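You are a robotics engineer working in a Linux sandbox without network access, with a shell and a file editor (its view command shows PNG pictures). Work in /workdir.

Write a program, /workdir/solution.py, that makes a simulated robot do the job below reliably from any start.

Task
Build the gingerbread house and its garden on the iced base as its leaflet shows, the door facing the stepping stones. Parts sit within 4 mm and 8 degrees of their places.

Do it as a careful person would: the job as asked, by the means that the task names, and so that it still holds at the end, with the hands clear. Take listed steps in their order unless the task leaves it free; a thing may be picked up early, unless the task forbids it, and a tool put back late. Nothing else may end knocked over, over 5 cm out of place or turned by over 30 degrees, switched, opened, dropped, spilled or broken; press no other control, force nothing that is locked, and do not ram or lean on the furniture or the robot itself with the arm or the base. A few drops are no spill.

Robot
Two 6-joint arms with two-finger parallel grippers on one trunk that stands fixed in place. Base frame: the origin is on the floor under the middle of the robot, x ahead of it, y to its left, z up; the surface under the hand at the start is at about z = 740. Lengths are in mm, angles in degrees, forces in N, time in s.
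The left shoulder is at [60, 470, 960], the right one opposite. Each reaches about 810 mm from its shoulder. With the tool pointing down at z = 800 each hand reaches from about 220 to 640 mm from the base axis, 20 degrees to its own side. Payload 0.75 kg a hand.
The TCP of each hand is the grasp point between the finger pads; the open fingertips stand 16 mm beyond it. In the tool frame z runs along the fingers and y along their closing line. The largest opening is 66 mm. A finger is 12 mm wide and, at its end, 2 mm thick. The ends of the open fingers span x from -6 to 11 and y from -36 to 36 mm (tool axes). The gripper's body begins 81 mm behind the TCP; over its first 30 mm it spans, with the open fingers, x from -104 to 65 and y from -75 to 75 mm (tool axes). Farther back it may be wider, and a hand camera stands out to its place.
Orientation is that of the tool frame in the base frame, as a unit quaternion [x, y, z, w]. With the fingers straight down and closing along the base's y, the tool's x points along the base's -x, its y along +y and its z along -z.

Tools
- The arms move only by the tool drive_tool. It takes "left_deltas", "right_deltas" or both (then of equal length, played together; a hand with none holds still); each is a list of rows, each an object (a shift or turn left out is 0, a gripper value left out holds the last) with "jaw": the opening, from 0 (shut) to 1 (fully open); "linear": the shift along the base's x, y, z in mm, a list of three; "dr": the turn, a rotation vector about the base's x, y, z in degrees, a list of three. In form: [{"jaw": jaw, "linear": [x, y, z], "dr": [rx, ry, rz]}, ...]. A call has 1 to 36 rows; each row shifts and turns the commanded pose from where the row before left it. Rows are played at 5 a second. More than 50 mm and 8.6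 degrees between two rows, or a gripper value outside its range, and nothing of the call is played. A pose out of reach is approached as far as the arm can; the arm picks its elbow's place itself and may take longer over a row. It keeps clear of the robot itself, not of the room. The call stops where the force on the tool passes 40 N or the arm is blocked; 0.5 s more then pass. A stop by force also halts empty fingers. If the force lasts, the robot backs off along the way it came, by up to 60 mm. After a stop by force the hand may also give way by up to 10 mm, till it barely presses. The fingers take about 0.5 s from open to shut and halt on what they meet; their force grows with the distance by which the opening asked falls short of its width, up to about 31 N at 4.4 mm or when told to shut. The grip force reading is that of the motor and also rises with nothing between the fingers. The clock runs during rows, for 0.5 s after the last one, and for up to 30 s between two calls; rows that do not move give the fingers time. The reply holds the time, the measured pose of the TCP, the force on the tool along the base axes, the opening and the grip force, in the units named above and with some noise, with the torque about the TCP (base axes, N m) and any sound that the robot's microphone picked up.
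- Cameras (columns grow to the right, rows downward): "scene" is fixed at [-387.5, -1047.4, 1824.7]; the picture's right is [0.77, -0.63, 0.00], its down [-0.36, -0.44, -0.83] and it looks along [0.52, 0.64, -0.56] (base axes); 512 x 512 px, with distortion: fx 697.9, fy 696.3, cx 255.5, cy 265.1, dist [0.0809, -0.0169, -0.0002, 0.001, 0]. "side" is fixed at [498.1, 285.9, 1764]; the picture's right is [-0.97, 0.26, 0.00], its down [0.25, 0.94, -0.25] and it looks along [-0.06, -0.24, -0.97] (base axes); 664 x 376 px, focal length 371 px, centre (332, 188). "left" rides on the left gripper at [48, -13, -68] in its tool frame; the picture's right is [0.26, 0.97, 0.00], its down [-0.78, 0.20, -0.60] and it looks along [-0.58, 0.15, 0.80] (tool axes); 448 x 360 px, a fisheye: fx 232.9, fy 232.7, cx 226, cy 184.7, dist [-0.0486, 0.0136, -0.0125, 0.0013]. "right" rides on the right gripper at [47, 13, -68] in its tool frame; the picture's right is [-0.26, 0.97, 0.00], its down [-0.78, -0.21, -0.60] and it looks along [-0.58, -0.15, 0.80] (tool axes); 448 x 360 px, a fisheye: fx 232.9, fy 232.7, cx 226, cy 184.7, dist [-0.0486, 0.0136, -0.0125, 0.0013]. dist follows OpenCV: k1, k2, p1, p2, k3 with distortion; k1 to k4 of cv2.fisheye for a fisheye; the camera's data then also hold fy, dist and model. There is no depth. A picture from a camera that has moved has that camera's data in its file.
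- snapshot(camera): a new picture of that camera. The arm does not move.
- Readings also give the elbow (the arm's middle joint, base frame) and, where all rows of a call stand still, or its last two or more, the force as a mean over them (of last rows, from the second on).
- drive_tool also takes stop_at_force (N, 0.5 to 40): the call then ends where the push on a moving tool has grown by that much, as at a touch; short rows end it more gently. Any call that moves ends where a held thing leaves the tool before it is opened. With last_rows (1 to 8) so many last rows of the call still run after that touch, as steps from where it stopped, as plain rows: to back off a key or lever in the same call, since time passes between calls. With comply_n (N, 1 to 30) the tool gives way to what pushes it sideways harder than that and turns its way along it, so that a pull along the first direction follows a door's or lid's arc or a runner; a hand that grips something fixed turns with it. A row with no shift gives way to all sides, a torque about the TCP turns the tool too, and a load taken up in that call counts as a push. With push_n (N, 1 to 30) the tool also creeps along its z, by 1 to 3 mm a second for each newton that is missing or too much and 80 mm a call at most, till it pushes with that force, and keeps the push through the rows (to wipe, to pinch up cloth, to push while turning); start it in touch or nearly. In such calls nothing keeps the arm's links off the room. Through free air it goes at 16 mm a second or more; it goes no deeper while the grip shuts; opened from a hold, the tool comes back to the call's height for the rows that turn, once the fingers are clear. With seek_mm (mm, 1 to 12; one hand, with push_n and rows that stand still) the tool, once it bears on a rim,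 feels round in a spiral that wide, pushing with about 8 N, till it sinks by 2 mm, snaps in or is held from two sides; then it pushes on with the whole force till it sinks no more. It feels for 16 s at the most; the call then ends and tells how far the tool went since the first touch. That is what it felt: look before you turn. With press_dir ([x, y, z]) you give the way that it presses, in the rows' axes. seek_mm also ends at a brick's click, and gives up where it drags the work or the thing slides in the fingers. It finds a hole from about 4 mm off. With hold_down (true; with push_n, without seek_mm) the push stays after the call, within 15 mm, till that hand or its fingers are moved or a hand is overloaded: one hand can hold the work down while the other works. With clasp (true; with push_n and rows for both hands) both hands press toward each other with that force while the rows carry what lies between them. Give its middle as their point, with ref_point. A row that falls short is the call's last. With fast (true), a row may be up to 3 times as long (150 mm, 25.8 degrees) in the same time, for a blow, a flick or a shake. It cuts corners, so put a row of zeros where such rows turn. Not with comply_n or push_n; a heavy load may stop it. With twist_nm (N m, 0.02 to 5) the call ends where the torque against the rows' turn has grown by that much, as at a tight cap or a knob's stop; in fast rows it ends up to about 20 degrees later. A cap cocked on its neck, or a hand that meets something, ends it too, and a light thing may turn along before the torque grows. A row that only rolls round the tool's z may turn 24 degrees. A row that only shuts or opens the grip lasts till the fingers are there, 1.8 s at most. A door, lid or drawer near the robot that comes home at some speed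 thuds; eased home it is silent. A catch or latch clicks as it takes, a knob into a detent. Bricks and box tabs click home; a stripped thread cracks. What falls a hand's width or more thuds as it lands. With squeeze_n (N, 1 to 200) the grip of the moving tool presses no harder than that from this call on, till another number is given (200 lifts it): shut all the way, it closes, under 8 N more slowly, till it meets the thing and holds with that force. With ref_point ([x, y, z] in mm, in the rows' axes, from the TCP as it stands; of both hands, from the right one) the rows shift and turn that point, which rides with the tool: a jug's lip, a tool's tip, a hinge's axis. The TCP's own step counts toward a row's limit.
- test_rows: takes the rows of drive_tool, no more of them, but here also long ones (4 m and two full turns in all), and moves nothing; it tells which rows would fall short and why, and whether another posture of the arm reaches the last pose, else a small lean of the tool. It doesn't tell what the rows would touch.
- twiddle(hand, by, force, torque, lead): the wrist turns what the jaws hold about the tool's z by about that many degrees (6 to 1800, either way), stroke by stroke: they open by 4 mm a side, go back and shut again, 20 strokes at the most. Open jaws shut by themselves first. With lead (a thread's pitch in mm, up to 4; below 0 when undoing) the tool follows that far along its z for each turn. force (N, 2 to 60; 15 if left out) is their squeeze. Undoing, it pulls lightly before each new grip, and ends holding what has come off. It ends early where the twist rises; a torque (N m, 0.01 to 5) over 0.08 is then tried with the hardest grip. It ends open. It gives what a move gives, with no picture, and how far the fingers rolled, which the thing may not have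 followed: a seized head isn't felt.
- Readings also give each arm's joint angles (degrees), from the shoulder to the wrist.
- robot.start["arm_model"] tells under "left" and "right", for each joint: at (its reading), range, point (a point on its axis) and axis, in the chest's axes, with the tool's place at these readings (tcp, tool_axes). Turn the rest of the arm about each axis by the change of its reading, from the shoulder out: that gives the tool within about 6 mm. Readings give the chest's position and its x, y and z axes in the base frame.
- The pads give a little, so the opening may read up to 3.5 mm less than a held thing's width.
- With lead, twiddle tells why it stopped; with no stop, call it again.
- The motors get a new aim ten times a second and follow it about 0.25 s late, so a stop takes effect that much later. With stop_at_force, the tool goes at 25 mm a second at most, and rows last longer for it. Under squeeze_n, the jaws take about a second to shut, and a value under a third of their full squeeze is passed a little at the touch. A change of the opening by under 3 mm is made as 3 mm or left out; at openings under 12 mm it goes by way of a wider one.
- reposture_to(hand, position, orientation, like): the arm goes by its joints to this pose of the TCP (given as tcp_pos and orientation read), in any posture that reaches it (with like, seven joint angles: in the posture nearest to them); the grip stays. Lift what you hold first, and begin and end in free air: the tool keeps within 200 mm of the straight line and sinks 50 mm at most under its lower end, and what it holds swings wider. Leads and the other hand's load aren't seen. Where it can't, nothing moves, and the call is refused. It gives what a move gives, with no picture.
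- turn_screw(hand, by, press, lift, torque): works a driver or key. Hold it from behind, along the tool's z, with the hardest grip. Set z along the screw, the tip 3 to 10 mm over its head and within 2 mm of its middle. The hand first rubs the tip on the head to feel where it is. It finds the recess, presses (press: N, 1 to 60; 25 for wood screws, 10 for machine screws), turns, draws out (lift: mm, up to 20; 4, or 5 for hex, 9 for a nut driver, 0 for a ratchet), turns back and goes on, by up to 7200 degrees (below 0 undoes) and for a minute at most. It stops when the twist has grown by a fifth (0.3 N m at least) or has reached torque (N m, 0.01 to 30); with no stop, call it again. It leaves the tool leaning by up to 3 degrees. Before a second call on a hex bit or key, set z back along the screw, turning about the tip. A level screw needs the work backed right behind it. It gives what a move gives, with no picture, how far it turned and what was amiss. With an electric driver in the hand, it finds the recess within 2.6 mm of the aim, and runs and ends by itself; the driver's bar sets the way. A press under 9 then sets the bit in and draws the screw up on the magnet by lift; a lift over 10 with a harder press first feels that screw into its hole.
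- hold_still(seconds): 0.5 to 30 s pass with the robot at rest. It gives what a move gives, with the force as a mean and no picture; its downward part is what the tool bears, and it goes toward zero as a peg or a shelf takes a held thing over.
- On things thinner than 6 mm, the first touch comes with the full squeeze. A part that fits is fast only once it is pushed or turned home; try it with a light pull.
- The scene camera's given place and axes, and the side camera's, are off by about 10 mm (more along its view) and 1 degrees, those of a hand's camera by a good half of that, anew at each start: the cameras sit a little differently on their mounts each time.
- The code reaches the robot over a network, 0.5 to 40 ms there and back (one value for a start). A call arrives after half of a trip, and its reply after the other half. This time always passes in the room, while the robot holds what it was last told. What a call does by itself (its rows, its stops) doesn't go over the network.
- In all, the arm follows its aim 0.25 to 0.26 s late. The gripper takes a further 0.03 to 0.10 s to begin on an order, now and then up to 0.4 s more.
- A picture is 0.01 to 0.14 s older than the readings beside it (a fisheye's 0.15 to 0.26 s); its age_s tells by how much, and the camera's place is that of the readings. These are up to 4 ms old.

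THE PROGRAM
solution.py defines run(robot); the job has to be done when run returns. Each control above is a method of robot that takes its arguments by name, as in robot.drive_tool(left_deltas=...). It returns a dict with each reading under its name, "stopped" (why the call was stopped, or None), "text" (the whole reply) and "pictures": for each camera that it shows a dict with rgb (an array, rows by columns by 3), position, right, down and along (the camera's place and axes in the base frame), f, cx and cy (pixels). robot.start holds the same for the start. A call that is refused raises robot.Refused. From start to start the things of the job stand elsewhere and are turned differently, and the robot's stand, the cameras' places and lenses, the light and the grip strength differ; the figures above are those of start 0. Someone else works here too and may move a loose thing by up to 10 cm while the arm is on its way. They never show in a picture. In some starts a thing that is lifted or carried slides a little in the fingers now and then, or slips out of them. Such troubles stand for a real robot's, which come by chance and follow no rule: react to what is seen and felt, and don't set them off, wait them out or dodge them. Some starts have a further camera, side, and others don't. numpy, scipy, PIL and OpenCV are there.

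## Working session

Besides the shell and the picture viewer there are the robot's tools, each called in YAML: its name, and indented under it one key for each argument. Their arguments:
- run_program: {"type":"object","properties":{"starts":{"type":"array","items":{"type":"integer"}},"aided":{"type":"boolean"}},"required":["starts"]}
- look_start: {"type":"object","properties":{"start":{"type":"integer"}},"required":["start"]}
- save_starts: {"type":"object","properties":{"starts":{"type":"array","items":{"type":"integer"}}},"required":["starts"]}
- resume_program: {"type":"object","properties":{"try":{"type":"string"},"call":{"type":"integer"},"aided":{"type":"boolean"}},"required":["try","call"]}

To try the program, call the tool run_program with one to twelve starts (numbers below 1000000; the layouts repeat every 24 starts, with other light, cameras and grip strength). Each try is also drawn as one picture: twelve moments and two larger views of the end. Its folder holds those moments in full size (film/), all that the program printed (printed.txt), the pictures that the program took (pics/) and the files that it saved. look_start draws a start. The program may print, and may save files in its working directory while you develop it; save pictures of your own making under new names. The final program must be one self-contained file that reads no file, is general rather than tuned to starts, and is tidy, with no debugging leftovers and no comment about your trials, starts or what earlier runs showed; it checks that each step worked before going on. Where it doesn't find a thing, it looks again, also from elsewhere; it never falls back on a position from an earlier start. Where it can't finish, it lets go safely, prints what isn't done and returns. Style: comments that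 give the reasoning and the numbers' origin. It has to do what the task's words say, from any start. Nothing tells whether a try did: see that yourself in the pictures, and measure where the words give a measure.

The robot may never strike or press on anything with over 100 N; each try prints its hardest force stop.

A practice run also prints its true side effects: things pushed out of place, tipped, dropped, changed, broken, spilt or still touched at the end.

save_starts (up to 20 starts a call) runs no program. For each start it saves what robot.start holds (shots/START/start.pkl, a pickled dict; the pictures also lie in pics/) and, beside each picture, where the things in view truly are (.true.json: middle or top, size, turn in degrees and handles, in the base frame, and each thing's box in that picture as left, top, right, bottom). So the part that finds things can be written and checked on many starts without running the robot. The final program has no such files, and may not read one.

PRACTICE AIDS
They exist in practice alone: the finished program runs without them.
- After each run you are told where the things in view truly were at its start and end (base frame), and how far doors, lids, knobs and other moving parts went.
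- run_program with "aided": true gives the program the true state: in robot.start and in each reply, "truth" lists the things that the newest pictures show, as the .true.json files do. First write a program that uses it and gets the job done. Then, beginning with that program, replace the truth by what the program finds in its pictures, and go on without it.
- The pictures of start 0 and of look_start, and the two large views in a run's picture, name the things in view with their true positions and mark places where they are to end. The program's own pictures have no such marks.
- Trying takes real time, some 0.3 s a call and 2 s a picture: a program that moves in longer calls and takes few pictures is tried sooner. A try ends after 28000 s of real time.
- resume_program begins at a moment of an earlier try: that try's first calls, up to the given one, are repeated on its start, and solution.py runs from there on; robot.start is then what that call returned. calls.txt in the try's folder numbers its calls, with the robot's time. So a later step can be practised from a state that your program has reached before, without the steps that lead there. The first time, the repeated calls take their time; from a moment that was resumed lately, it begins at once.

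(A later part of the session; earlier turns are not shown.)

```bash
cd /workdir; cat src/l_handle.py
```

```text
# ---------------------------------------------------------------------------------------------
# Handling
# ---------------------------------------------------------------------------------------------

def at_rest(kind, seat):
    return raised(seat, -FALL.get(kind, 0))


class Handler(Planner):
    """Single actions. Each checks its outcome and raises Trouble if that is not as meant."""

    def opening(self, tool, width, things):
        """The widest handy opening that keeps the fingers off the neighbours."""
        gaps = np.minimum(width + np.array([26, 20, 15, 11, 7]), OPEN)
        room = self.clearance(carried(tool, hand_balls(gaps)), things)
        return gaps[np.argmax(room >= min(room[-1] - 0.5, 5))]

    def close_on(self, arm, thing, grasp, width):
        """Go in along the fingers, in steps too short to harm what they may land on, and shut them."""
        tool, gap, giver = thing.pose @ grasp, arm.gap, self.other(arm)
        shared = giver.load is thing
        for back, pace, within in ((BACK - 6, 10, 2.5), (25, 8, 4), (14, 8, 1.8), (0, 5, 1.4)):
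            goal = tool @ shift(z=-back)
            arm.glide(goal, pace)
            arm.settle(goal, within)
            blocked = (inverse(goal) @ arm.pose)[2, 3] < -4.5
            if blocked:
                break
        if shared and not blocked:
            giver.grip(0, min(SQUEEZE[thing.kind], EASED))
        if blocked or not arm.shut_on(thing.kind, width):
            arm.grip(gap)
            if shared:
                giver.grip(0, SQUEEZE[thing.kind])
            arm.glide(tool @ shift(z=-BACK))
            thing.lost = not shared
            raise Trouble(f'the {thing.kind} was missed')
        arm.load, arm.hold, arm.grasp, arm.width = thing, inverse(grasp), grasp, width
        thing.seat, thing.cramped, arm.faults = None, False, 0

    def let_go(self, arm, gap=None):
        """Take the tension out of the arm, open, and back off along the fingers."""
        gap = gap or self.opening(arm.pose, arm.width, self.standing())
        arm.follow(arm.q[None], free=False)
        arm.load = None
        arm.grip(gap)
        arm.glide(arm.pose @ shift(z=-BACK - 8), 7)

    def lift(self, arm):
        """Raise a load by 24 mm: straight up, or if it lay, on a slant that shuns what is built."""
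        ways = 24 * np.vstack([Z, Z + 0.6 * turn(2, span(0, 330, 30))[:, :3, 0]])
        steps = np.multiply.outer([0.4, 1], np.c_[ways, np.zeros(len(ways))])
        balls = arm.balls()[:-len(FOREARM_BALLS)] + steps[:, :, None]
        room = np.minimum(gap_to(balls, self.built()).min(0), 10)
        best = 0 if arm.load.pose[2, 2] > 0.7 else np.argmax(room > room.max() - 1.5)
        arm.glide(moved(arm.pose, ways[best]), 6)

    def pick(self, thing, arm, grasp, width, trust):
        """Take a part up, unless a last look speaks against its pose and that is not trusted."""
        tool = thing.pose @ grasp
        self.travel(arm, tool @ shift(z=-BACK), self.opening(tool, width, self.standing(thing)))
        leaning = upright(thing.kind, thing.pose)
        fit = self.refit(thing.kind, thing.pose, [self.snap(arm)], [thing], [1 if leaning else 0.5])
        if fit.share > 0.4 and misfit(thing, fit.pose)[0] < (14 if leaning else 5):
            thing.pose = fit.pose
        elif fit.count > 15 and not trust:
            return False
        self.close_on(arm, thing, grasp, width)
        self.lift(arm)
        self.gauge(arm, [self.snap(arm)])
        return True

    def gauge(self, arm, views):
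        """Measure how the load sits in the hand; returns whether it was made out."""
        pose = (self.find_lollipop if arm.load.kind == 'lollipop' else self.find_load)(arm, views)
        if pose is not None:
            arm.hold, arm.load.pose = inverse(arm.pose) @ pose, pose
        return pose is not None

    def find_load(self, arm, views):
        """A load can slide and turn between the pads."""
        kind, pads, fits = arm.load.kind, shift(TIP_X, 0, 8), []
        slip = difference(pads, arm.hold @ arm.grasp @ pads)
        spread = np.array([2, 1, 2, 3, 4, 3])
        if kind in ('candy stick', 'stem') or kind in PLATES and arm.width < 8:
            # Its faces lie flush with the pads, whatever earlier pictures have made of it.
            slip, spread = slip * [1, 0, 1, 0, 1, 0], np.array([2, 0.8, 2, 0.9, 3, 0.9])
        guess = arm.pose @ pads @ nudge(slip) @ inverse(arm.grasp @ pads)

        def fit(guess, loose):
            fit = Fit(kind, guess, views, spread * [loose, 1, loose, 1, loose, 1], self.standing(),
                      arm.pose @ pads)
            between = apply(arm.pose @ pads, np.outer((-6, 0, 6), Z))
            fit.match *= fit.thing.distance(between).min() < 4   # else the fingers would be empty
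            return fit

        for loose in (1, 2, 4, 8):
            fits.append(fit(guess, loose))
            if fits[-1].match > (0.65 if loose < 4 else 0.4):
                break
        best = max(fits, key=lambda fit: fit.match - 0.04 * fits.index(fit))
        if best.match < 0.55 and len(views) > 1:   # it may be too far off for a fit to get there
            x, z, angle = grid(span(-18, 18, 2), span(-18, 18, 2), span(-32, 32, 4))
            guesses = arm.pose @ pads @ shift(x, 0, z) @ turn(1, angle) @ inverse(arm.grasp @ pads)
            scores = agreements(kind, guesses, best.sights, 2)
            for _ in range(4):
                top = scores.argmax()
                scores[np.hypot(x - x[top], z - z[top]) + np.abs(angle - angle[top]) / 3 < 7] = 0
                best = max(best, fit(guesses[top], 1), key=lambda fit: fit.match)
        return best.pose if best.match > 0.4 else None

    def find_lollipop(self, arm, views):
        """Its ball rolls any way between the pads. The first view, the hand's own, places the ball;
        it takes a second one to tell how far the stick leans toward that camera.
        """
        if unseen('lollipop', arm.hold):
            return None
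        ball = Fit('lollipop', arm.load.pose, views[:1], [1.5, 1, 1.5, 0.01, 0.01, 0.01],
                   self.standing(), moved(arm.pose, (arm.load.pose - arm.pose)[:3, 3]),
                   {'glaze': EDGES['lollipop']['orange']})
        pose, scores = find_stick(views, ball.pose, self.built())
        return pose if ball.match > 0.4 and scores.sum() > 0.13 * len(views) else None

    def hand_over(self, giver, seat_costs):
        taker, thing = self.other(giver), giver.load
        grasp, width = self.plan_pass(giver, seat_costs)
        self.travel(giver, self.plan_meeting(giver, grasp, width))
        views, bound = [self.snap(giver)], taker.solve(thing.pose @ grasp)

        def wish(ways, q):
            return across(giver.pose, 0)(ways, q) + np.abs(q - bound).max(1) / 45

        with contextlib.suppress(Trouble):
            views.append(self.look(thing.centre, [taker], (170, 220, 280, 350), wish, [thing], False))
        self.gauge(giver, views)
        grasp, width = self.plan_pass(giver, seat_costs, taker_only=True)
        self.travel(taker, thing.pose @ grasp @ shift(z=-BACK - 15), width + 16, shoo=False)
        self.close_on(taker, thing, grasp, width)
        self.let_go(giver, giver.width + 16)
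        taker.check_load()

    def put_down(self, arm, pose):
        """Set the load down on the table or in the rack. If the fingers get there first, it falls
        the last bit.
        """
        def tool(height):
            tool = pose @ inverse(arm.hold)
            lowest = np.min(carried(tool, hand_balls(arm.gap)) @ [0, 0, 1, -1])
            return raised(tool, height + max(TABLE - lowest, 0))

        thing = arm.load
        self.travel(arm, tool(25))
        views = [self.snap(arm)]
        self.gauge(arm, views)
        if apart(arm.pose, tool(25)) > 70:
            raise Trouble(f'the {thing.kind} has shifted in the hand')
        if upright(thing.kind, pose):   # feel for the slot, farther to its sides each time
            rack = self.fit('rack', self.rack.pose, views, [self.rack], 0.5).pose
            for pose in rack @ inverse(self.rack.pose) @ pose @ shift(y=[0, 1, -1, 2, -2, 3, -3]):
                arm.glide(tool(15), 4)
                arm.settle(tool(15), 1.2)
                arm.glide(tool(6), 3, free=False)
                if (arm.pose - tool(6))[2, 3] < 2.6:
                    break
            else:
                raise Trouble(f'the {thing.kind} does not go into the rack')
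        arm.glide(tool(5), 6)
        arm.glide(tool(-1.5), 3, free=False)
        self.let_go(arm)
        thing.pose = pose

    def put_away(self, arm):
        """A step toward a free hand. A plate held by its faces cannot be laid flat: it is racked."""
        kind = arm.load.kind
        if kind not in PLATES or arm.width > 8:
            return self.put_down(arm, self.plan_put_down(arm))
        places = self.rack_places(kind)
        cost, pose = min((self.plan_seating(arm, place) for place in places),
                         key=lambda offer: offer[0] + self.whim())
        if np.isfinite(cost):
            return self.put_down(arm, pose)
        return self.hand_over(arm, {each: np.min([self.offers(each, kind, place).min(1)
                                                  for place in places], axis=0) for each in self.arms})

    def sight_base(self, views):
        """Follow the base if it has moved; then take each view's own error out by it."""
        others = [thing for thing in self.things if thing is not self.base]
        # A few edges hardly tell its turn, so that is kept unless another matches far better.
        fit = Fit('base', self.base.pose, views, [2.5, 2.5, 0.2, 0.03, 0.03, 0.25], others)
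        if fit.match < 0.75:
            turned = self.fit('base', self.base.pose, views, [self.base])
            fit = turned if turned.match > fit.match + 0.15 else fit
        if fit.match < 0.4 and fit.count > 30 + 40 * self.setbacks:   # a glimpse may mislead
            raise Trouble('the base is no longer where it was')
        if fit.match > 0.4 and fit.count > 30:
            self.place_base(flat(*fit.pose[:2, 3], yaw_of(fit.pose), self.base.pose[2, 3]))
        for view in views:
            fit = Fit('base', self.base.pose, [view], [0.7, 0.7, 0.7, 0.15, 0.15, 0.15], others)
            view.pose = self.base.pose @ inverse(fit.pose) @ view.pose

    def watch(self, arm, watchers, seat=None):
        """Bring the base's pose and the load's up to date; returns whether the load was made out.

        After a catch at a seat, also see that what the load is to rest on still stands.
        """
        views = [self.snap(each) for each in watchers]
        self.sight_base(views)
        for thing in self.bearers(arm.load.kind, seat) if seat is not None else ():
            fit = self.refit(thing.kind, thing.pose, views, [thing], [1])
            if fit.count > 60 and fit.match > 0.5 and misfit(thing, fit.pose)[1] > 9:
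                raise Trouble(f'the {thing.kind} has been knocked')
        return self.gauge(arm, views)

    def lower(self, arm, seat, watchers, catches):
        """One try at bringing the load down into its seat. Where it catches, it bears only with
        what 4 mm of the soft arm give, some 3 N, and the pictures show that it has stayed behind.
        """
        # The pictures may mislead by some tenths of a millimetre: the aim spirals outward.
        load, stray = arm.load, np.sqrt(catches) * turn(2, 137.5 * catches)[:3, 0]
        stray *= 0.55 if load.kind == 'lollipop' else 0.35
        stages = [inverse(self.base.pose) @ np.array(poses)
                  for poses in self.plan_entry(arm, moved(self.base.pose @ seat, stray))]
        feet = load.middle + np.outer([1, -1], FOOT.get(load.kind, 0) * X)
        feet -= load.size[2] * Z * bool(GATES[load.kind])

        def tool(place, height=0):
            return raised(self.base.pose @ place, height) @ inverse(arm.hold)

        # A move down through free air tells the friction for the last bit, which goes the same way.
        arm.glide(tool(stages[0][0], 16), 5)
        arm.glide(tool(stages[0][0], 7), 4)
        arm.settle(tool(stages[0][0], 7), 1.3)
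        for places in stages:
            if np.isinf(crowding(tool(seat)[None], arm.width, self.standing(), self.clearance, -2.5)):
                return False   # the load has turned in the hand, which would now brush something
            depth = (arm.pose - tool(places[0]))[2, 3]
            if depth > 12 and places is not stages[0]:   # before a long way, feel that it is free
                arm.glide(tool(places[0], depth - 8), 3, free=False)
                if (arm.pose - tool(places[0], depth - 8))[2, 3] > 4.5 + 0.2 * catches:
                    return False
            for place in places:
                arm.glide(tool(place), 5 if ENTRY[load.kind] > 20 else 3, free=False)
            vital = load.kind in PLATES or load.kind == 'lollipop' and places is stages[0]
            if not self.watch(arm, watchers) and vital:
                return False
            heights, aims = (apply(each, feet)[:, 2] for each in (load.pose, self.base.pose @ place))
            behind = (heights - aims)[aims < aims.min() + 1].max()
            if not -8 < behind < (4.5 if places is stages[-1] else 2.4):
                return False
            if load.kind == 'lollipop' and misfit(load, self.base.pose @ seat)[1] > 10:
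                return False   # its end has landed beside the hole, and the ball has rolled
        aside = norm((load.centre - apply(self.base.pose @ seat, load.middle))[:2])
        # A roof and the candy stick have nothing to guide them.
        return (aside < (3 if GATES[load.kind] else min(1.5 + 0.4 * catches, 3))
                and misfit(load, self.base.pose @ seat)[1] < (10 if load.kind in ('cap', 'lollipop') else 6))

    def seat(self, arm, seat):
        """Build the load in at its seat on the base, and return pictures of it.

        If the load turns out to sit wrong in the hand for that, it is kept and there are none.
        """
        thing, helper, entry = arm.load, self.other(arm), ENTRY[arm.load.kind]
        hover = entry + 13
        arm.faults += 1

        def suits(most=180.0):
            nonlocal seat
            cost, pose = self.plan_seating(arm, self.base.pose @ seat)
            seat = inverse(self.base.pose) @ pose
            return (np.isfinite(cost + unseen(thing.kind, arm.hold))
                    and norm(difference(thing.pose, pose)[3:]) <= most)

        def tool(height):
            return raised(self.base.pose @ seat @ inverse(arm.hold), height)

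        # First from above all that is built, in case the base was moved meanwhile.
        suits()
        top = max(each.centre[2] + 50 for each in [self.base, *self.riders(self.base)])
        self.travel(arm, arm.lifted(tool(0), max(top - (self.base.pose @ seat)[2, 3], entry + 25)))
        seen = self.watch(arm, [arm])
        if not suits() or thing.kind == 'lollipop' and not seen:
            return []
        self.travel(arm, tool(hover))
        tilted = self.base.pose @ seat @ turn(1, entry_tilt(thing.kind) * np.array([-1, 0, 1]))
        arm.claim = arm.solve(np.array([*tilted @ inverse(arm.hold), tool(0) @ shift(z=-BACK)]))
        target = apply(self.base.pose @ seat, PART_BALLS[thing.kind][:, :3]) + entry * Z
        wish = across(tool(0))
        if thing.kind == 'roof':
            wish = from_side(tool(0)[:3] @ arm.hold[:, 2], 0.1)
        elif thing.kind == 'lollipop':   # from low down, and crosswise to the hand's own camera
            wish = across(turn(2, heading((tool(0) @ arm.mount)[:3, 3] - target[0])), 0.45, 0.2)
            target = target[:8]   # its stick
        watchers = [arm]
        try:
            with contextlib.suppress(Trouble):
                watchers.append(self.post(target, [helper], wish=wish, but=[thing], shoo=False))
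            for catches in range(12):
                seen = self.watch(arm, watchers, seat if catches else None)
                if not suits(25) or thing.kind == 'lollipop' and not seen:
                    return []
                if self.lower(arm, seat, watchers, catches):
                    self.let_go(arm)
                    thing.seat, thing.pose = seat, self.base.pose @ seat
                    return [self.snap(each) for each in watchers]
                arm.glide(raised(arm.pose, hover - (arm.pose - tool(0))[2, 3]), 5, free=False)
                arm.anchor()
            arm.faults += 1
            raise Trouble(f'the {thing.kind} does not go in')
        finally:
            arm.claim = None

    def slide(self, thing, seat):
        """Push the candy stick along the ridge to its seat, by the upper half of its end."""
        rest = at_rest(thing.kind, seat)
        off = apply(inverse(self.base.pose @ rest), thing.centre)[2]
        way = -np.sign(off) * rest[:3, 2]
        tilt, lean, roll = grid(span(-15, 15, 10), span(-20, 20, 10), (0, 180))
        tools = (shift(*rest[:3, 3] - thing.size[2] * way) @ turn(2, heading(way))
                 @ turn(0, lean) @ aim(0, tilt, roll) @ fingertips())
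        costs = np.array([self.effort(arm, self.base.pose @ moved(tools, -8 * way), -7.0, thing)
                          + self.whim(len(tools)) for arm in self.arms])
        if np.isinf(costs.min()):
            raise Trouble(f'the {thing.kind} cannot be reached')
        side, best = np.unravel_index(costs.argmin(), costs.shape)
        arm, tools = self.arms[side], shift(*np.outer(-way, span(0, 15, 0.5))) @ tools[best]
        end = tools[np.argmax(gap_to(carried(tools, hand_balls(0)), [Thing(thing.kind, rest)]) > 0)]
        start = moved(end, -(abs(off) + 5) * way)
        self.travel(arm, self.base.pose @ start @ shift(z=-BACK), 0)
        self.sight_base([self.snap(arm)])
        for tool, pace in ((raised(start, 9), 8), (start, 3)):
            arm.glide(self.base.pose @ tool, pace)
            arm.settle(self.base.pose @ tool, 1.2)
        for tool, pace in ((end, 2), (raised(start, 9), 5), (start @ shift(z=-BACK), 8)):
            arm.glide(self.base.pose @ tool, pace)
        thing.seat, thing.pose = seat, self.base.pose @ seat

    def bearers(self, kind, seat):
        """The built-in parts on which a part at this seat rests."""
        return [thing for thing in self.built()
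                if kind in BEARS.get(thing.kind, ()) and norm((thing.seat - seat)[:2, 3]) < 62]

    def drag(self, holder, step):
        """Wedge the shut fingertips into a free slot and draw the holder along with them."""
        arm, tool = self.plan_drag(holder, step)
        self.travel(arm, tool @ shift(z=-BACK), 0)
        fit = self.fit(holder.kind, holder.pose, [self.snap(arm)], [holder], 0.5)
        if fit.match < 0.3:
            raise Trouble(f'the {holder.kind} is no longer where it was')
        for tool in fit.pose @ inverse(holder.pose) @ tool @ shift(y=[0, -2, 2, -4, 4]):
            arm.glide(raised(tool, 9))
            arm.settle(raised(tool, 9), 1.2)
            arm.glide(raised(tool, -9), 4, free=False)   # the tips wedge 5 mm deep, under some 5 N
            wedged = arm.pose[2, 3] < tool[2, 3] - 1
            if wedged:
                break
        start, lead = arm.pose, np.zeros(3)
        shares = [*np.linspace(0, 1, int(norm(step) / 20) + 2)[1:], 1, 1]
        try:
            for share in shares if wedged else ():
                goal = moved(tool, share * step)
                arm.play([arm.order_for(arm.solve(raised(moved(goal, lead), -12)))], lag=90)
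                # The soft arm trails by some 25 mm; the order leads it by as much.
                lead = np.clip(lead + 0.5 * (goal - arm.pose)[:3, 3] * [1, 1, 0], -40, 40)
        except Trouble:   # it has jammed; the rest of the way is planned anew
            self.idle += 3
        self.shift_holder(holder, moved(holder.pose, (arm.pose - start)[:3, 3] * [1, 1, 0]))
        arm.anchor()
        arm.glide(raised(arm.pose, 30), 6)

    def shift_holder(self, holder, pose):
        for thing in self.riders(holder):
            thing.pose = pose @ inverse(holder.pose) @ thing.pose
        holder.pose = pose
```

```bash
cd /workdir; cat src/m_build.py
```

```text
# ---------------------------------------------------------------------------------------------
# The job
# ---------------------------------------------------------------------------------------------

def hung(kind, seat):
    """The poses of a plate that has one end of its foot in the slot and the other on its rim."""
    if kind not in FOOT:
        return []
    ends, tilt = np.array([-1, 1]), np.degrees(np.arcsin(SLOT_DEPTH / 2 / FOOT[kind]))
    return seat @ shift(ends * (FOOT[kind] - 2)) @ turn(1, ends * tilt) @ shift(-ends * FOOT[kind])


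def sits(thing, seat, within=3.2):
    """Whether a part is as near its place as the task asks, 4 mm and 8 degrees.

    What is to take another part must stand more upright than that. A lollipop leans as far as its
    hole lets it, so it is its height that tells; the candy stick's height is set by its groove.
    """
    pose = at_rest(thing.kind, seat)
    weights = {'lollipop': [0.5, 0.5, 1], 'candy stick': [1, 1, 0.5]}.get(thing.kind, 1)
    off = (thing.centre - apply(pose, thing.middle)) * weights
    return norm(off) < within and misfit(thing, pose)[1] < (4 if thing.kind in ('wall', 'footed tree') else 8)


def on_ridge(thing, seat):
    """Whether this is the candy stick, and it lies anywhere along the groove between the roofs."""
    local = inverse(at_rest(thing.kind, seat)) @ thing.pose
    return thing.kind in FALL and norm(local[:2, 3]) < 5 and abs(local[2, 2]) > 0.98


class Builder(Handler):
    def __init__(self, robot):
        super().__init__(robot)
        self.rack_place = None   # where the rack stood at first
        self.arranged = False    # base and rack stand within reach
        self.doubtful = False    # something may have moved unseen
        # Odd pictures can also leave a fit or a plan with nothing to work on.
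        self.mishaps = (Trouble, robot.Refused, ValueError, LookupError, cv2.error)

    def go_home(self):
        for arm in sorted(self.arms, key=lambda arm: -abs(arm.pose[1, 3])):
            with contextlib.suppress(Trouble):
                self.send_home(arm)

    def prepare(self):
        self.go_home()
        self.calibrate(4)
        self.survey()
        self.rack_place, self.doubtful = Thing('rack', self.rack.pose), bool(self.missing)

    def write_off(self):
        self.missing += [thing.kind for thing in self.things if thing.lost]
        self.things = [thing for thing in self.things if not thing.lost]

    def take_stock(self):
        """After a mishap: look the table over, follow the holders, and find what is lost."""
        self.write_off()
        self.go_home()
        self.floor = TABLE + 125
        try:
            views = self.overview()
            for holder in [thing for thing in self.things if thing.kind in HOLDERS]:
                self.follow(holder, views)
        finally:
            self.floor = TABLE
        self.review()
        self.write_off()
        if set(self.missing) & set(PLATES):
            with contextlib.suppress(Trouble):
                views += self.rack_views(self.rack.pose)
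        self.find_missing(views)
        for kind, seat in self.todo():   # a part may have slipped right into its place
            if not any(kind in BEARS.get(other, ()) for other, _ in self.todo()):
                for thing, like in itertools.product(self.loose(kind), seat @ SYMMETRY[kind]):
                    if sits(thing, self.base.pose @ like):
                        thing.seat = like
        self.doubtful = False

    def follow(self, holder, views):
        """If a holder has been moved, find it; what it carries has gone along."""
        fit, group = self.fit(holder.kind, holder.pose, views, [holder]), [holder, *self.riders(holder)]

        def backing(fit):
            carry = fit.pose[None] @ inverse(holder.pose)
            return sum(agreements(thing.kind, carry @ thing.pose, views, 2)[0] for thing in group)

        if fit.match < 0.5:
            guesses = sweep(holder.kind, flat(0, 0, 0), views,
                            [thing for thing in self.things if thing not in group],
                            allowed=lambda ground: norm(ground - holder.centre) < 130)
            guesses = [guess @ turn(2, 180 * (guess[:3, 0] @ holder.pose[:3, 0] < 0)) @ shift(x)
                       for guess in guesses for x in ((-41, 0, 41) if holder is self.rack else (0,))]
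            fits = [self.fit(holder.kind, guess, views, group) for guess in guesses]
            fit = max([fit] + [each for each in fits if each.match > 0.5], key=backing)
        if norm(fit.thing.centre - holder.centre) > 4 and fit.match > 0.3:
            self.shift_holder(holder, flat(*fit.pose[:2, 3], yaw_of(fit.pose), holder.pose[2, 3]))
            self.arranged = False

    def inspect(self, thing):
        """A close look at a part, to bring its pose up to date."""
        fit = self.examine(thing, 0.55)
        if fit.match < (0.4 if upright(thing.kind, thing.pose) else 0.47):
            thing.lost = True
            raise Trouble(f'the {thing.kind} is no longer where it was')
        thing.pose = fit.pose

    def take(self, things, seat_costs=None):
        """Pick up the handiest of these parts; returns the arm that holds it."""
        seat_costs = seat_costs or dict.fromkeys(self.arms, LAYING[things[0].kind])
        plan, doubted = self.plan_pick(things, seat_costs), None
        thing = plan[0] if plan else things[0]
        self.arranged &= bool(plan)
        for _ in range(3):
            self.inspect(thing)
            # Pictures tell height least well; if put too low, a part leaves the fingers no room.
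            for _ in range(3):
                plan = self.plan_pick([thing], seat_costs)
                if plan:
                    break
                thing.pose = raised(thing.pose, 1.2)
            if not plan:
                break
            if self.pick(*plan, trust=doubted is not None and misfit(thing, doubted)[0] < 3):
                return plan[1]
            doubted = thing.pose
        self.arranged, thing.cramped = False, thing not in self.riders(self.base)
        raise Trouble(f'no {thing.kind} can be reached')

    def arrange(self):
        """The arms are too short for the kit as it is laid out: draw rack and base nearer."""
        self.arranged = self.setbacks > 2   # if this keeps failing, make do as things stand
        for holder, costs in ((self.rack, self.rack_costs), (self.base, self.base_costs)):
            for _ in range(8):
                step = self.plan_site(holder, costs(), [self.rack_place] * (holder is self.base))
                if not norm(step):
                    break
                self.haul(holder, step)
        self.arranged = True

    def haul(self, holder, step):
        """Shift a holder by a step; but if a loose part lies in its way, only move that aside."""
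        others = [thing for thing in self.standing(*self.riders(holder)) if thing.kind in RESTS]
        hits = self.in_the_way(holder, step, [thing for thing in others if thing.seat is None])
        if hits:
            lane = swept(holder, 1.15 * step)
            arm = self.take(hits[:1], self.clearing_costs(hits[0], lane))
            self.put_down(arm, self.plan_put_down(arm, lane=lane))
            self.inspect(hits[0])   # it may have rolled back
        else:
            self.drag(holder, step)
            self.find_holder(holder)

    def find_holder(self, holder):
        if holder is self.base:
            self.calibration.base_moved()
            self.calibrate(3)
        else:
            views = [self.look(apply(holder.pose, [x, 0, 30]), distances=(220, 260, 300))
                     for x in (-60, 60)]
            self.shift_holder(holder, self.fit(holder.kind, holder.pose, views, [holder], 2).pose)

    def verify(self, thing, views):
        """See that a built-in part is at its seat, or else count it as loose again."""
        pose = self.base.pose @ thing.seat
        spots, fits = apply(pose, PART_BALLS[thing.kind][:, :3]), []
        borne = [other for other in self.built() if thing in self.bearers(other.kind, other.seat)]
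        # Some room is left for the pictures' error, as long as the part is easily taken out again.
        within = 4.2 if borne else 3.2
        for side in (None, pose[:3, 1], -pose[:3, 1], pose[:3, 0]):
            if side is not None:
                with contextlib.suppress(Trouble):
                    views = views[-1:] + [self.look(spots, wish=from_side(side + Z), but=[thing])]
                    self.sight_base(views[-1:])
            pose = self.base.pose @ thing.seat
            for loose in (0.7, 2.5):
                rivals = [self.fit(thing.kind, guess, views, [thing], loose)
                          for guess in [at_rest(thing.kind, pose), *hung(thing.kind, pose)]]
                fits.append(max(rivals, key=lambda fit: fit.match + 0.02 * (fit is rivals[0])))
                if fits[-1].match > 0.45 and sits(fits[-1].thing, pose, within):
                    return
        fits.append(self.refit(thing.kind, at_rest(thing.kind, pose), views, [thing]))
        fit = max(fits, key=lambda fit: fit.match)
        # But for a roof, what bears another part is held in place by it, and mostly hidden.
        if fit.count > 25 and (thing.kind == 'roof' or not borne):
            thing.pose, thing.lost = fit.pose, fit.match < 0.45
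            for each in [thing, *borne]:
                each.seat = None
            print(f'The {thing.kind} is not at its place.')
            self.doubtful = True

    def review(self):
        """Verify all that is built, the latest first, in pictures from all round."""
        views = []
        for bearing in (45, 135, 225, 315) if self.built() else ():
            with contextlib.suppress(Trouble):
                way = self.base.pose[:3, :3] @ turn(2, bearing)[:3, 0]
                views.append(self.look(self.base.centre + 45 * way + 35 * Z,
                                       distances=(220, 260, 320), wish=from_side(way + Z)))
        self.sight_base(views)
        for thing in self.built()[::-1]:
            if thing.seat is not None:
                self.verify(thing, views)

    def build_in(self, kind, seat):
        """One step toward getting a part to this seat."""
        arm = next((arm for arm in self.arms if arm.load), None)
        strays = sorted((thing for thing in self.riders(self.base) if thing.seat is None),
                        key=lambda thing: -thing.centre[2])
        if arm and arm.load.kind != kind:
            self.put_away(arm)
            return
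        seat_costs = self.seat_costs(kind, seat)
        if arm and arm.faults < 2 and np.isfinite(self.plan_seating(arm, self.base.pose @ seat)[0]
                                                  + unseen(kind, arm.hold)):
            thing, views = arm.load, self.seat(arm, seat)
            if views:
                self.sight_base(views)
                self.verify(thing, views)
        elif arm and all(np.isinf(costs).all() for costs in seat_costs.values()):
            self.arranged = False
            self.put_away(arm)
        elif arm and (kind in PLATES or kind == 'cap' and arm.hold[2, 2] > 0):   # upside down
            self.hand_over(arm, seat_costs)
        elif arm:
            self.put_down(arm, self.plan_put_down(arm, seat_costs))
        elif strays and strays[0].kind != kind:
            self.take(strays[:1])
        elif strays and on_ridge(strays[0], self.base.pose @ seat):
            self.slide(strays[0], seat)
            self.verify(strays[0], [])
        elif self.loose(kind):
            self.take(strays[:1] or self.loose(kind), seat_costs)
        else:
            raise Trouble(f'no {kind} can be found')

    def put_rack_back(self):
        for _ in range(3):
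            step = (self.rack_place.centre - self.rack.centre) * [1, 1, 0]
            if norm(step) > 20:
                self.haul(self.rack, step)

    def step(self):
        """Do the next thing that needs doing; returns whether all is done."""
        if not self.rack_place:
            self.prepare()
        elif self.doubtful:
            self.take_stock()
        elif not self.todo():
            if self.setbacks < 4:
                self.put_rack_back()
            self.review()
            return not self.todo()
        elif not self.arranged and not any(arm.load for arm in self.arms):
            self.arrange()
        else:
            self.build_in(*self.todo()[0])
        return False

    def work(self):
        """Go on till all is done, or till many steps in a row have built nothing in."""
        least = len(PARTS)
        while self.idle < 40:
            try:
                if self.step():
                    return
            except self.mishaps as trouble:
                print(f'Looking again: {trouble}.')
                self.doubtful, self.setbacks = True, self.setbacks + 1
            self.idle += 1
            if len(self.todo()) < least:
                least, self.idle, self.setbacks = len(self.todo()), 0, 0

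    def wind_up(self):
        """Lay down what is still held, take the hands away, and say what is not done."""
        self.idle = self.setbacks = 0
        for _, arm in itertools.product(range(4), self.arms):
            with contextlib.suppress(*self.mishaps):
                if arm.load:
                    self.setbacks += 1
                    self.put_away(arm)
        with contextlib.suppress(*self.mishaps):
            if self.rack_place:
                self.put_rack_back()
        with contextlib.suppress(*self.mishaps):
            self.go_home()
        if self.todo():
            print('Not built in: ' + ', '.join(kind for kind, _ in self.todo()) + '.')
        else:
            print('The house and its garden are built.')
        for arm in self.arms:
            if arm.load:
                print(f'The {arm.name} hand found no safe place for the {arm.load.kind}.')
        if self.rack_place and norm(self.rack_place.centre - self.rack.centre) > 50:
            print('The rack is not back at its place.')


def run(robot):
    builder = Builder(robot)
    builder.work()
    builder.wind_up()
```

```bash
cd /workdir; cat src/k_plan.py
```

```text
# ---------------------------------------------------------------------------------------------
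# Planning: which hand takes a part and how, and where the holders must stand for that
# ---------------------------------------------------------------------------------------------
# Costs are in rough units of risk; an endless cost means that it cannot be done.

BACK = 42.0   # the hand comes and goes along its fingers from this far
HAND_OVER, RELAY = 6.0, 9.0
# The heights over its seat at which a part can catch on something: the rim of a slot or hole,
# the walls' top and the ends of the two notches, the footed tree's tips and the end of its slit,
# the stem's pin. A roof and the candy stick are just laid on.
GATES = {kind: [SLOT_DEPTH] for kind in RESTS}
GATES.update({'window gable': [51, 27.7, 23], 'door gable': [51, 27.7, 23],
              'pointed tree': [58, 29], 'stem': [HOLE_DEPTH], 'lollipop': [HOLE_DEPTH, 10],
              'cap': [8], 'roof': [], 'candy stick': []})
ENTRY = {kind: max(gates, default=5) for kind, gates in GATES.items()}
FOOT = {'wall': 54, 'footed tree': 15, 'fence': 25}   # half the length that goes into a slot
# What rests on a part of each kind.
BEARS = {'wall': ('window gable', 'door gable'), 'window gable': ('roof',), 'door gable': ('roof',),
         'roof': ('candy stick',), 'footed tree': ('pointed tree',), 'stem': ('cap',)}


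def entry_tilt(kind):
    """The tilt that lifts one end of a plate's foot 8 mm over the other; 0 if it has no foot."""
    return np.degrees(np.arcsin(4 / FOOT.get(kind, np.inf)))


def strain(arm, tools, rise=25.0, flattest=65.0, back=BACK):
    """The cost of working at tool poses, by how near the joints come to their limits."""
    costs = np.full(tools.shape[:-2], np.inf)
    steep = angle_between(tools[..., :3, 2], -Z) < flattest   # or the wrist would touch the table
    tools = tools[steep]
    slack = np.min([arm.slack(poses) for poses in
                    (tools, tools @ shift(z=-back), raised(tools, rise))], axis=0)
    # Within a few degrees of a limit, a joint's order cannot lead it by its sag and friction.
    near = 7 * np.exp(-np.abs(slack) / 12) + 6 * np.exp(-np.abs(slack) / 3)
    costs[steep] = np.where(slack > 0, near + 2 + 2 * tools[:, 2, 2], np.inf)
    return costs


def crowding(tools, widths, things, clearance=gap_to, least=0.3):
    """The cost of working at tool poses, by how near the slightly opened hand comes to things.

    Fingertips may all but touch what a part lies on. Farther back the hand is less well known
    and swings wider, so it keeps up to 8 mm more, also on its way in and out.
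    """
    body = np.vstack([BODY + [0, 0, -back, 8] for back in (0, 25, 50)])
    fingers = hand_balls(widths + 7)[..., :-len(BODY), :]
    fingers[..., 3] += np.clip(0.14 * (TIP_Z - 12 - fingers[..., 2]), 0, 7)
    balls = np.concatenate([carried(tools, fingers), carried(tools, body)], -2)
    gaps = clearance(balls, things) if len(tools) else np.zeros(0)
    return np.where(gaps > least, 4 * np.exp(-gaps / 2.5), np.inf)


def laying_costs(kind):
    """For each grasp: nothing if the part can be laid on the table with it, else a high cost."""
    def unable(rest):
        tools = GRASPS[kind].around(rest)
        lowest = carried(tools, hand_balls(GRASPS[kind].widths[:, None] + 7)) @ [0, 0, 1, -1]
        return ~((tools[..., 2, 2] < -0.62) & (lowest.min(-1) > -0.5)).any(1)

    costs = 30.0 * unable(RESTS[kind][0]) + unseen(kind, inverse(GRASPS[kind].tools), 0.25).clip(0, 8)
    # A stem may have to be stood up before it can be taken from above, as a narrow seat needs.
    return costs + 12 * unable(RESTS[kind][-1]) * (kind == 'stem')


LAYING = {kind: laying_costs(kind) for kind in RESTS}


def best_pass(held, width, grasps, costs, able=True):
    """The cheapest grasp for the other hand that keeps clear of a hand at `held` on the part."""
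    tools = grasps.around(shift())
    able = able & (angle_between(tools[..., :3, 2], held[:3, 2]) > 55)
    costs = np.where(able, costs[:, None], np.inf)
    giver = carried(held, hand_balls(width + 16))
    giver[-len(BODY):, 3] += 8
    order = np.argsort(costs, axis=None)[:min(np.isfinite(costs).sum(), 600)]
    for batch in np.array_split(order, len(order) // 40 + 1) if len(order) else []:
        rows, columns = np.unravel_index(batch, costs.shape)
        takers = carried(tools[rows, columns], hand_balls(grasps.widths[rows] + 16))
        gaps = ball_gaps(takers, giver)
        total = np.where(gaps > 3.5, costs[rows, columns] + 4 * np.exp(-gaps / 5), np.inf)
        for best in np.argsort(total)[:np.isfinite(total).sum()]:
            tool = tools[rows[best], columns[best]]
            backed = np.array([takers[best] - BACK * tool[:, 2], takers[best] + BACK * held[:, 2]])
            if ball_gaps(backed, giver).min() > 14:   # the gap opens as either hand backs off
                return total[best], tool, grasps.widths[rows[best]]
    return np.inf, None, None


def relayed(grasps, costs):
    """For a sample of the good grasps: the cost of passing a part on to a hand with these costs."""
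    totals = np.full(len(costs), np.inf)
    for row in np.random.default_rng(0).permutation(np.flatnonzero(grasps.costs < 3))[:150]:
        totals[row] = grasps.costs[row] + best_pass(grasps.tools[row], grasps.widths[row], grasps,
                                                    costs)[0]
    return totals


def swept(holder, step):
    """Points on a holder's rim all along a shift."""
    x, y = SOLIDS[holder.kind][0].size[:2]
    rim = along(np.array([(x, -y), (x, y), (-x, y), (-x, -y), (x, -y)]), 12)[0]
    rim = np.vstack([rim, np.transpose(grid((-x, x), (-y, y)))])
    rim = apply(holder.pose, np.insert(rim, 2, 3, axis=1))
    return rim + np.linspace(0, 1, int(norm(step) / 12) + 2)[:, None, None] * step


class Planner(Surveyor):
    def __init__(self, robot):
        super().__init__(robot)
        self.seatings = self.ways_to_seat()

    @staticmethod
    def ways_to_seat():
        """For each part of the leaflet: its grasps, in the base's frame, that the rest leaves free."""
        built, seatings = [Thing('base', shift())], []
        for kind, seat in PARTS:
            grasps = GRASPS[kind]
            tools = grasps.around(seat)
            rows, columns = np.nonzero(tools[..., 2, 2] < -0.55)
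            costs = crowding(tools[rows, columns], grasps.widths[rows], built) + grasps.costs[rows]
            costs += unseen(kind, inverse(grasps.tools[rows]), 0.25)
            keep = np.flatnonzero(costs < costs.min() + 4)
            keep = np.random.default_rng(0).permutation(keep)[:220]   # a sample tells enough
            seatings.append((rows[keep], tools[rows, columns][keep], costs[keep]))
            built.append(Thing(kind, seat))
        return seatings

    def built(self):
        """The parts that are built in, in the leaflet's order."""
        return sorted((thing for thing in self.things if thing.seat is not None),
                      key=lambda thing: [kind for kind, _ in PARTS].index(thing.kind))

    def empty(self, seat):
        return all(norm((seat - thing.seat)[:3, 3]) > 1 for thing in self.built())

    def todo(self):
        return [(kind, seat) for kind, seat in PARTS if self.empty(seat)]

    def loose(self, kind):
        return [thing for thing in self.standing() if thing.kind == kind and thing.seat is None]

    def effort(self, arm, tools, widths, but, rise=25.0, held=False):
        """The cost for an arm to work at tool poses among all standing things but one.

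        A part that is held already may have slid, and is allowed more than a plan is: if the
        fingertips land first, it drops the last 2 mm.
        """
        costs = strain(arm, tools, rise, *((73.0, BACK / 2) if held else (64.0, BACK)))
        able = np.isfinite(costs)
        if able.any():
            forearms = carried(arm.links(arm.solve(tools[able]))[2], FOREARM_BALLS)
            costs[able] += np.where(self.clearance(forearms, self.standing(but)) > 10, 0, np.inf)
            costs[able] += crowding(tools[able], np.broadcast_to(widths, able.shape)[able],
                                    self.standing(but), self.clearance, -2.0 if held else 0.3)
        return costs

    def offers(self, arm, kind, pose, but=None, rise=25.0, extra=0.0):
        """The costs, by grasp and symmetry, for an arm to hold a part at a pose."""
        grasps = GRASPS[kind]
        costs = np.outer(grasps.costs + extra, np.ones(len(SYMMETRY[kind])))
        rows = np.isfinite(costs[:, 0])
        costs[rows] += self.effort(arm, grasps.around(pose)[rows], grasps.widths[rows, None], but,
                                   rise)
        return costs

    def seat_costs(self, kind, seat):
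        """For each arm, the cost of seating a part with each grasp, and of tilting it for that."""
        pose, extra = self.base.pose @ seat, unseen(kind, inverse(GRASPS[kind].tools), 0.25)
        costs = {}
        for arm in self.arms:
            offers = self.offers(arm, kind, pose, None, ENTRY[kind] + 25, extra)
            if kind in FOOT:
                able = np.where(np.isfinite(offers).any(1), -GRASPS[kind].costs, np.inf)
                tilted = raised(pose, 9) @ turn(1, entry_tilt(kind) * np.array([-1, 1]))
                offers += 0.5 * np.min([self.offers(arm, kind, each, None, 16, able).clip(0, 12)
                                        for each in tilted], axis=0)
            costs[arm] = offers.min(1)
        return costs

    def plan_pick(self, things, seat_costs):
        """The cheapest way to get one of these parts on its way: (thing, arm, grasp, width)."""
        best = (np.inf, None)
        for thing, arm in itertools.product(things, self.arms):
            grasps, costs = GRASPS[thing.kind], self.offers(arm, thing.kind, thing.pose, thing)
            tools = grasps.around(shift())[np.arange(len(costs)), costs.argmin(1)]
            costs, passed = costs.min(1), seat_costs[self.other(arm)]
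            least = min(each.min() for each in seat_costs.values())
            totals = costs + np.minimum(seat_costs[arm], least + 25 + LAYING[thing.kind])
            for row in np.argsort(costs)[:160] if thing.kind in PLATES else []:
                if costs[row] + HAND_OVER + passed.min() >= min(totals.min(), best[0]):
                    break
                totals[row] = min(totals[row], costs[row] + HAND_OVER
                                  + best_pass(tools[row], grasps.widths[row], grasps, passed)[0])
            totals += self.whim(len(totals))
            row = totals.argmin()
            if totals[row] < best[0]:
                best = totals[row], (thing, arm, tools[row], grasps.widths[row])
        return best[1]

    def plan_seating(self, arm, pose):
        """The cost of putting the load down at a pose, and the like pose that suits its hold best."""
        poses = pose @ SYMMETRY[arm.load.kind]
        tools = poses @ inverse(arm.hold)
        costs = self.effort(arm, tools, arm.width, None, ENTRY[arm.load.kind] + 15, True)
        if norm(pose[:3, 3] - arm.load.pose[:3, 3]) < 80:   # so near, it had best not turn much
            costs += angle_between(poses[:, :3, :2].sum(-1), arm.load.pose[:3, :2].sum(-1)) / 10
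        return costs.min(), poses[costs.argmin()]

    def plan_entry(self, arm, pose):
        """The poses by which the load goes down into its seat: for each stage a list of them.

        A slot leaves 0.6 mm of play to each side, no more than the arm scatters. So a plate goes
        in with one corner first, which needs a true aim only across the slot. It then slides up
        to the slot's end and is set level, guided by the slot.
        """
        if arm.load.kind in FALL:   # if it or a finger bore on the roofs, it would prise them apart
            poses = shift(z=span(-0.5, 3, 0.5)) @ pose
            room = gap_to(carried(poses @ inverse(arm.hold), hand_balls(arm.gap)), self.standing())
            return [[poses[np.argmax(room >= min(1.5, room[-1]))]]]
        foot = FOOT.get(arm.load.kind)
        stages = [[raised(pose, gate - 4)] for gate in GATES[arm.load.kind]]
        if foot:
            shares = np.array([0, 0.5, -0.5, 1, -1])
            corners, tilts = np.sign(shares) * foot, turn(1, shares * entry_tilt(arm.load.kind))
            inside, at_end = (stages[0][0] @ shift(corners + shares * gap) @ tilts @ shift(-corners)
                              for gap in (-2.5, 2))
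            costs = self.effort(arm, inside @ inverse(arm.hold), arm.width, None, 16, True)
            best = np.argmin(costs - 6 * np.abs(shares))
            stages = [[inside[best]], [at_end[best], stages[0][0] @ shift(2 * shares[best])]]
        return stages + [[raised(pose, -2)]]

    def plan_pass(self, arm, seat_costs, taker_only=False):
        """The other hand's grasp on the load: one that leads to its seat in the fewest passes."""
        grasps, held, taker = GRASPS[arm.load.kind], inverse(arm.hold), self.other(arm)
        able = True
        if taker_only:   # the load stays where it is
            tools = grasps.around(arm.load.pose) @ shift(z=[0, -BACK - 15])[:, None, None]
            able = (taker.slack(tools) > 0).all(0)
            able[able] = (self.room_to_meet(arm.balls(), taker.balls(taker.solve(tools[:, able]), 22))
                          > -10).all(0)
        for passes, last in enumerate((taker, arm, taker)):
            costs = seat_costs[last]
            for _ in range(passes):
                costs = relayed(grasps, costs)
            _, tool, width = best_pass(held, arm.width, grasps, costs, able)
            if tool is not None:
                return tool, width
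        _, tool, width = best_pass(held, arm.width, grasps, grasps.costs + self.whim(len(costs)), able)
        if tool is None:
            raise Trouble(f'the {arm.load.kind} cannot be passed on')
        return tool, width

    def room_to_meet(self, giving, taking):
        """What a taker's balls have to spare from the room, and either forearm from the other arm."""
        forearm = slice(-len(FOREARM_BALLS), None)
        return np.min([self.clearance(taking, self.standing()) - self.ROOMY - 5,
                       ball_gaps(taking[..., forearm, :], giving) - self.ALOOF,
                       ball_gaps(taking, giving[forearm]) - self.ALOOF], axis=0)

    def plan_meeting(self, arm, grasp, width):
        """Where a hand holds its load out for the other's grasp: low, and not over the house."""
        taker = self.other(arm)
        x, y, z, bearing, tilt, roll = grid((270, 350, 430, 510), span(-180, 180, 90), (880, 940),
                                            span(15, 105, 30), (30, 50, 70, 90), span(0, 330, 30))
        gives = shift(x, y, z) @ aim(arm.sign * bearing, tilt, roll)
        takes = gives @ arm.hold @ grasp
        slack = np.min([each.slack(poses @ shift(z=-back)) for back in (0, BACK + 15)
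                        for each, poses in ((arm, gives), (taker, takes))], axis=0)
        costs = 7 * np.exp(-slack / 12) + (z - 880) / 60
        costs += 3 * (self.base.distance(np.c_[x, y, 0 * z + TABLE + 9], 30) < 30)
        costs += np.abs(arm.solve(gives) - arm.q).max(1) / 90 + self.whim(len(gives))
        for i in np.argsort(np.where(slack > 3, costs, np.inf))[:min((slack > 3).sum(), 400)]:
            backs = shift(z=[0, -BACK - 15, -BACK - 40])
            giving = arm.balls(arm.solve(gives[i] @ backs), OPEN)
            taking = taker.balls(taker.solve(takes[i] @ backs), OPEN)
            if (self.clearance(giving, self.standing()).min() > self.ROOMY + 5
                    and self.room_to_meet(giving[0], taking).min() > 0):
                return gives[i]
        raise Trouble('the hands have nowhere to meet')

    def free_places(self, thing, arm, takers=(), lane=None):
        """Costs and poses at which a part can lie, off the lane in which a holder is to be drawn.

        Those come first that are handy for this arm and for one that is to take it up again.
        """
        things = self.standing(thing)
        rests = [moved(rest, -apply(rest, thing.middle) * [1, 1, 0]) for rest in RESTS[thing.kind]]
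        x, y = grid(span(210, 700, 25), span(self.right_end + 30, self.left_end - 30, 25))
        spots = np.c_[x, y, 0 * x + TABLE + 8]
        spots = spots[np.all([other.distance(spots) > 35 for other in things], axis=0)]
        far = np.min([norm(spots - each.shoulder) for each in takers or [arm]], axis=0)
        order = np.abs(np.maximum(far, norm(spots - arm.shoulder)) - 520) + 30 * self.whim(len(far))
        for spot, rest in itertools.product(spots[np.argsort(order)], rests):
            poses = flat(*spot[:2], span(0, 340, 20)) @ rest
            balls = carried(poses, PART_BALLS[thing.kind])
            x, y = balls[..., 0], balls[..., 1]
            inside = ((x > 205) & (y > self.right_end + 30) & (y < self.left_end - 20)).all(1)
            for pose in poses[inside & (gap_to(balls, things) > 24)]:
                if lane is None or Thing(thing.kind, pose).distance(lane, 30).min() > 26:
                    # Close by the robot, the arm has to shun its trunk.
                    yield 30 * (rest is not rests[0]) + max(280 - spot[0], 0) / 20, pose

    def plan_put_down(self, arm, seat_costs=None, lane=None):
        """A free place for the load. If costs are given, it is one from where the load can be taken
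        to its seat, or failing that, from where it can be laid down anew.
        """
        kind, aims = arm.load.kind, [{}]
        if seat_costs:
            aims = [{each: costs for each, costs in seat_costs.items() if np.isfinite(costs).any()},
                    dict.fromkeys(self.arms, LAYING[kind])]
        # If the load has slid far into the hand, it has to fall the last bit.
        for fall, takers in itertools.product((0, 5, 12, 25, 45), aims):
            offers = []
            for extra, pose in itertools.islice(self.free_places(arm.load, arm, takers, lane), 1500):
                cost, pose = self.plan_seating(arm, raised(pose, fall))
                pose = raised(pose, -fall)
                if np.isfinite(cost) and takers:
                    cost += min(self.offers(each, kind, pose, extra=costs).min()
                                for each, costs in takers.items())
                offers += [(cost + extra, pose)] * bool(np.isfinite(cost))
                if len(offers) > 60:
                    break
            if offers:
                return min(offers, key=lambda offer: offer[0])[1]
        raise Trouble(f'no free place for the {kind}')

    def clearing_costs(self, thing, lane):
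        """For each arm, the cost of getting a part out of a lane with each grasp."""
        costs = {}
        for arm in self.arms:
            places = itertools.islice(self.free_places(thing, arm, lane=lane), 0, 120, 4)
            able = any(np.isfinite(self.offers(arm, thing.kind, pose, thing)).any() for _, pose in places)
            costs[arm] = LAYING[thing.kind] + 20 * (not able)
        return costs

    def rack_places(self, kind):
        """Poses in the rack's slots that are free for a plate."""
        room = 90 - SOLIDS[kind][0].size[0]
        poses = self.rack.pose @ flat(*grid(RACK_SLOTS, np.linspace(-room, room, 3)), 90, RACK_FLOOR)
        return poses[gap_to(carried(poses, PART_BALLS[kind]), self.riders(self.rack)) > 5]

    def riders(self, holder):
        """The things that stand in or lie on a holder."""
        return [thing for thing in self.standing(holder) if thing.kind in RESTS
                and holder.distance(np.r_[thing.centre[:2], TABLE + 9][None], 1)[0] <= 0
                and thing.centre[2] > TABLE + 18]

    def in_the_way(self, holder, step, others):
        """The things that a holder would come too near on a shift."""
        rim, hits = swept(holder, step), []
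        for thing in others:
            gaps = thing.distance(np.vstack([rim, rim + 11 * Z]), 30).min(1)
            if gaps.min() < min(22.0 if thing.kind in RESTS else 14.0, gaps[0] - 1.5):
                hits.append(thing)
        return hits

    def plan_site(self, holder, costs_at, keep_off=()):
        """The best shift for a holder. Loose parts in its way count against it."""
        x, y = grid(span(-300, 60, 20), span(-160, 160, 20))
        steps = np.c_[x, y, 0 * x]
        others = self.standing(holder, *self.riders(holder)) + list(keep_off)
        near, right, _ = swept(holder, 0 * Z)[0].min(0)
        # It stays clear of the robot's platform, of the table's end and of the work on the left.
        steps = steps[(x >= min(205 - near, 0)) & (y >= min(self.right_end - right, 0))
                      & (y <= max(self.left_end - 110 - holder.centre[1], 0))]
        hits = [self.in_the_way(holder, step, others) if norm(step) else [] for step in steps]
        able = [i for i, hit in enumerate(hits) if all(thing.kind in RESTS for thing in hit)]
        costs = costs_at(shift(*steps[able].T) @ holder.pose) + [
            RELAY * len(hits[i]) + norm(steps[i]) / 40 + 5 * (norm(steps[i]) > 0) for i in able]
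        return steps[able[costs.argmin()]]

    def rack_costs(self):
        """Gives the cost, for poses of the rack, of taking its plates out. Any miss costs 100."""
        ways = []
        for thing in self.riders(self.rack):
            costs = np.repeat(GRASPS[thing.kind].costs, len(SYMMETRY[thing.kind]))
            tools = GRASPS[thing.kind].around(thing.pose).reshape(-1, 4, 4)
            widths = np.repeat(GRASPS[thing.kind].widths, len(SYMMETRY[thing.kind]))
            steep = tools[:, 2, 2] < -0.6
            costs = costs[steep] + crowding(tools[steep], widths[steep], [self.rack])
            ways.append(inverse(self.rack.pose) @ tools[steep][costs < costs.min() + 1.5])
        return lambda poses: sum((np.minimum(strain(self.arms[0], poses[:, None] @ tools).min(1), 100)
                                  for tools in ways), np.zeros(len(poses)))

    def base_costs(self):
        """Gives the cost, for poses of the base, of building the rest. Any miss costs 100."""
        jobs, left = [], {kind: itertools.cycle(self.loose(kind) or [None]) for kind in RESTS}
        for (kind, seat), seating in zip(PARTS, self.seatings):
            if self.empty(seat):
                thing = next(left[kind])
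                picks = [strain(arm, GRASPS[kind].around(thing.pose)).min(1) if thing else
                         np.zeros(len(GRASPS[kind].costs)) for arm in self.arms]
                detour = min(np.min(picks), 7) + (HAND_OVER if kind in PLATES else RELAY + 6)
                jobs.append((ENTRY[kind] + 25, seating, np.minimum(picks, detour)))

        def costs_at(poses):
            total = np.zeros(len(poses))
            for thing in [thing for thing in self.things if thing.cramped]:   # give it room
                balls = carried(self.base.pose @ inverse(poses) @ thing.pose, PART_BALLS[thing.kind])
                total += 4 * (30 - gap_to(balls, [self.base]))
            for rise, (rows, tools, costs), picks in jobs:
                tools = poses[:, None] @ tools
                room = self.clearance(carried(tools, BODY[[0, 6, 9, 12]]), []) > 8
                total += np.min([np.where(room, strain(arm, tools, rise) + costs + pick[rows], 100)
                                 for arm, pick in zip(self.arms, picks)], axis=(0, 2)).clip(0, 100)
            return total
        return costs_at

    def plan_drag(self, holder, step):
        """The arm, and the pose in a free slot, with which to drag a holder by a step."""
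        slots = SLOTS if holder is self.base else [(x, 0, 8.2, 186) for x in RACK_SLOTS]
        top = SOLIDS[holder.kind][-1].half[-1, 1]
        tools = []
        for x, y, length, width in slots:
            reach = max(length, width) / 2 - 13
            place, tilt, roll = grid(np.linspace(-reach, reach, int(reach / 5) + 1),
                                     span(-45, 45, 15), (0, 180))
            tools.append(flat(x, y, 90 * (width > length), top) @ shift(place) @ aim(0, tilt, roll))
        tools = holder.pose @ np.vstack(tools)
        # Pulled off its middle, a holder swings round; pushed from behind, it swerves.
        lever = (tools[:, :3, 3] - holder.centre) @ np.transpose([unit(step), np.cross(Z, unit(step))])
        costs = np.abs(lever[:, 1]) / 6 + np.maximum(-lever[:, 0], 0) / 12
        tools, others = tools @ fingertips(), self.standing(holder)
        costs += crowding(raised(tools, -3), np.zeros(len(tools)), others, self.clearance)
        costs += crowding(moved(tools, step), np.zeros(len(tools)),
                          self.standing(holder, *self.riders(holder)), self.clearance)
        costs = np.array([costs + strain(arm, tools) + strain(arm, moved(tools, step + 25 * unit(step)))
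                          + self.whim(len(tools)) for arm in self.arms])
        if not np.isfinite(costs.min()):
            raise Trouble(f'no slot of the {holder.kind} is in reach')
        side, best = np.unravel_index(costs.argmin(), costs.shape)
        return self.arms[side], tools[best]
```

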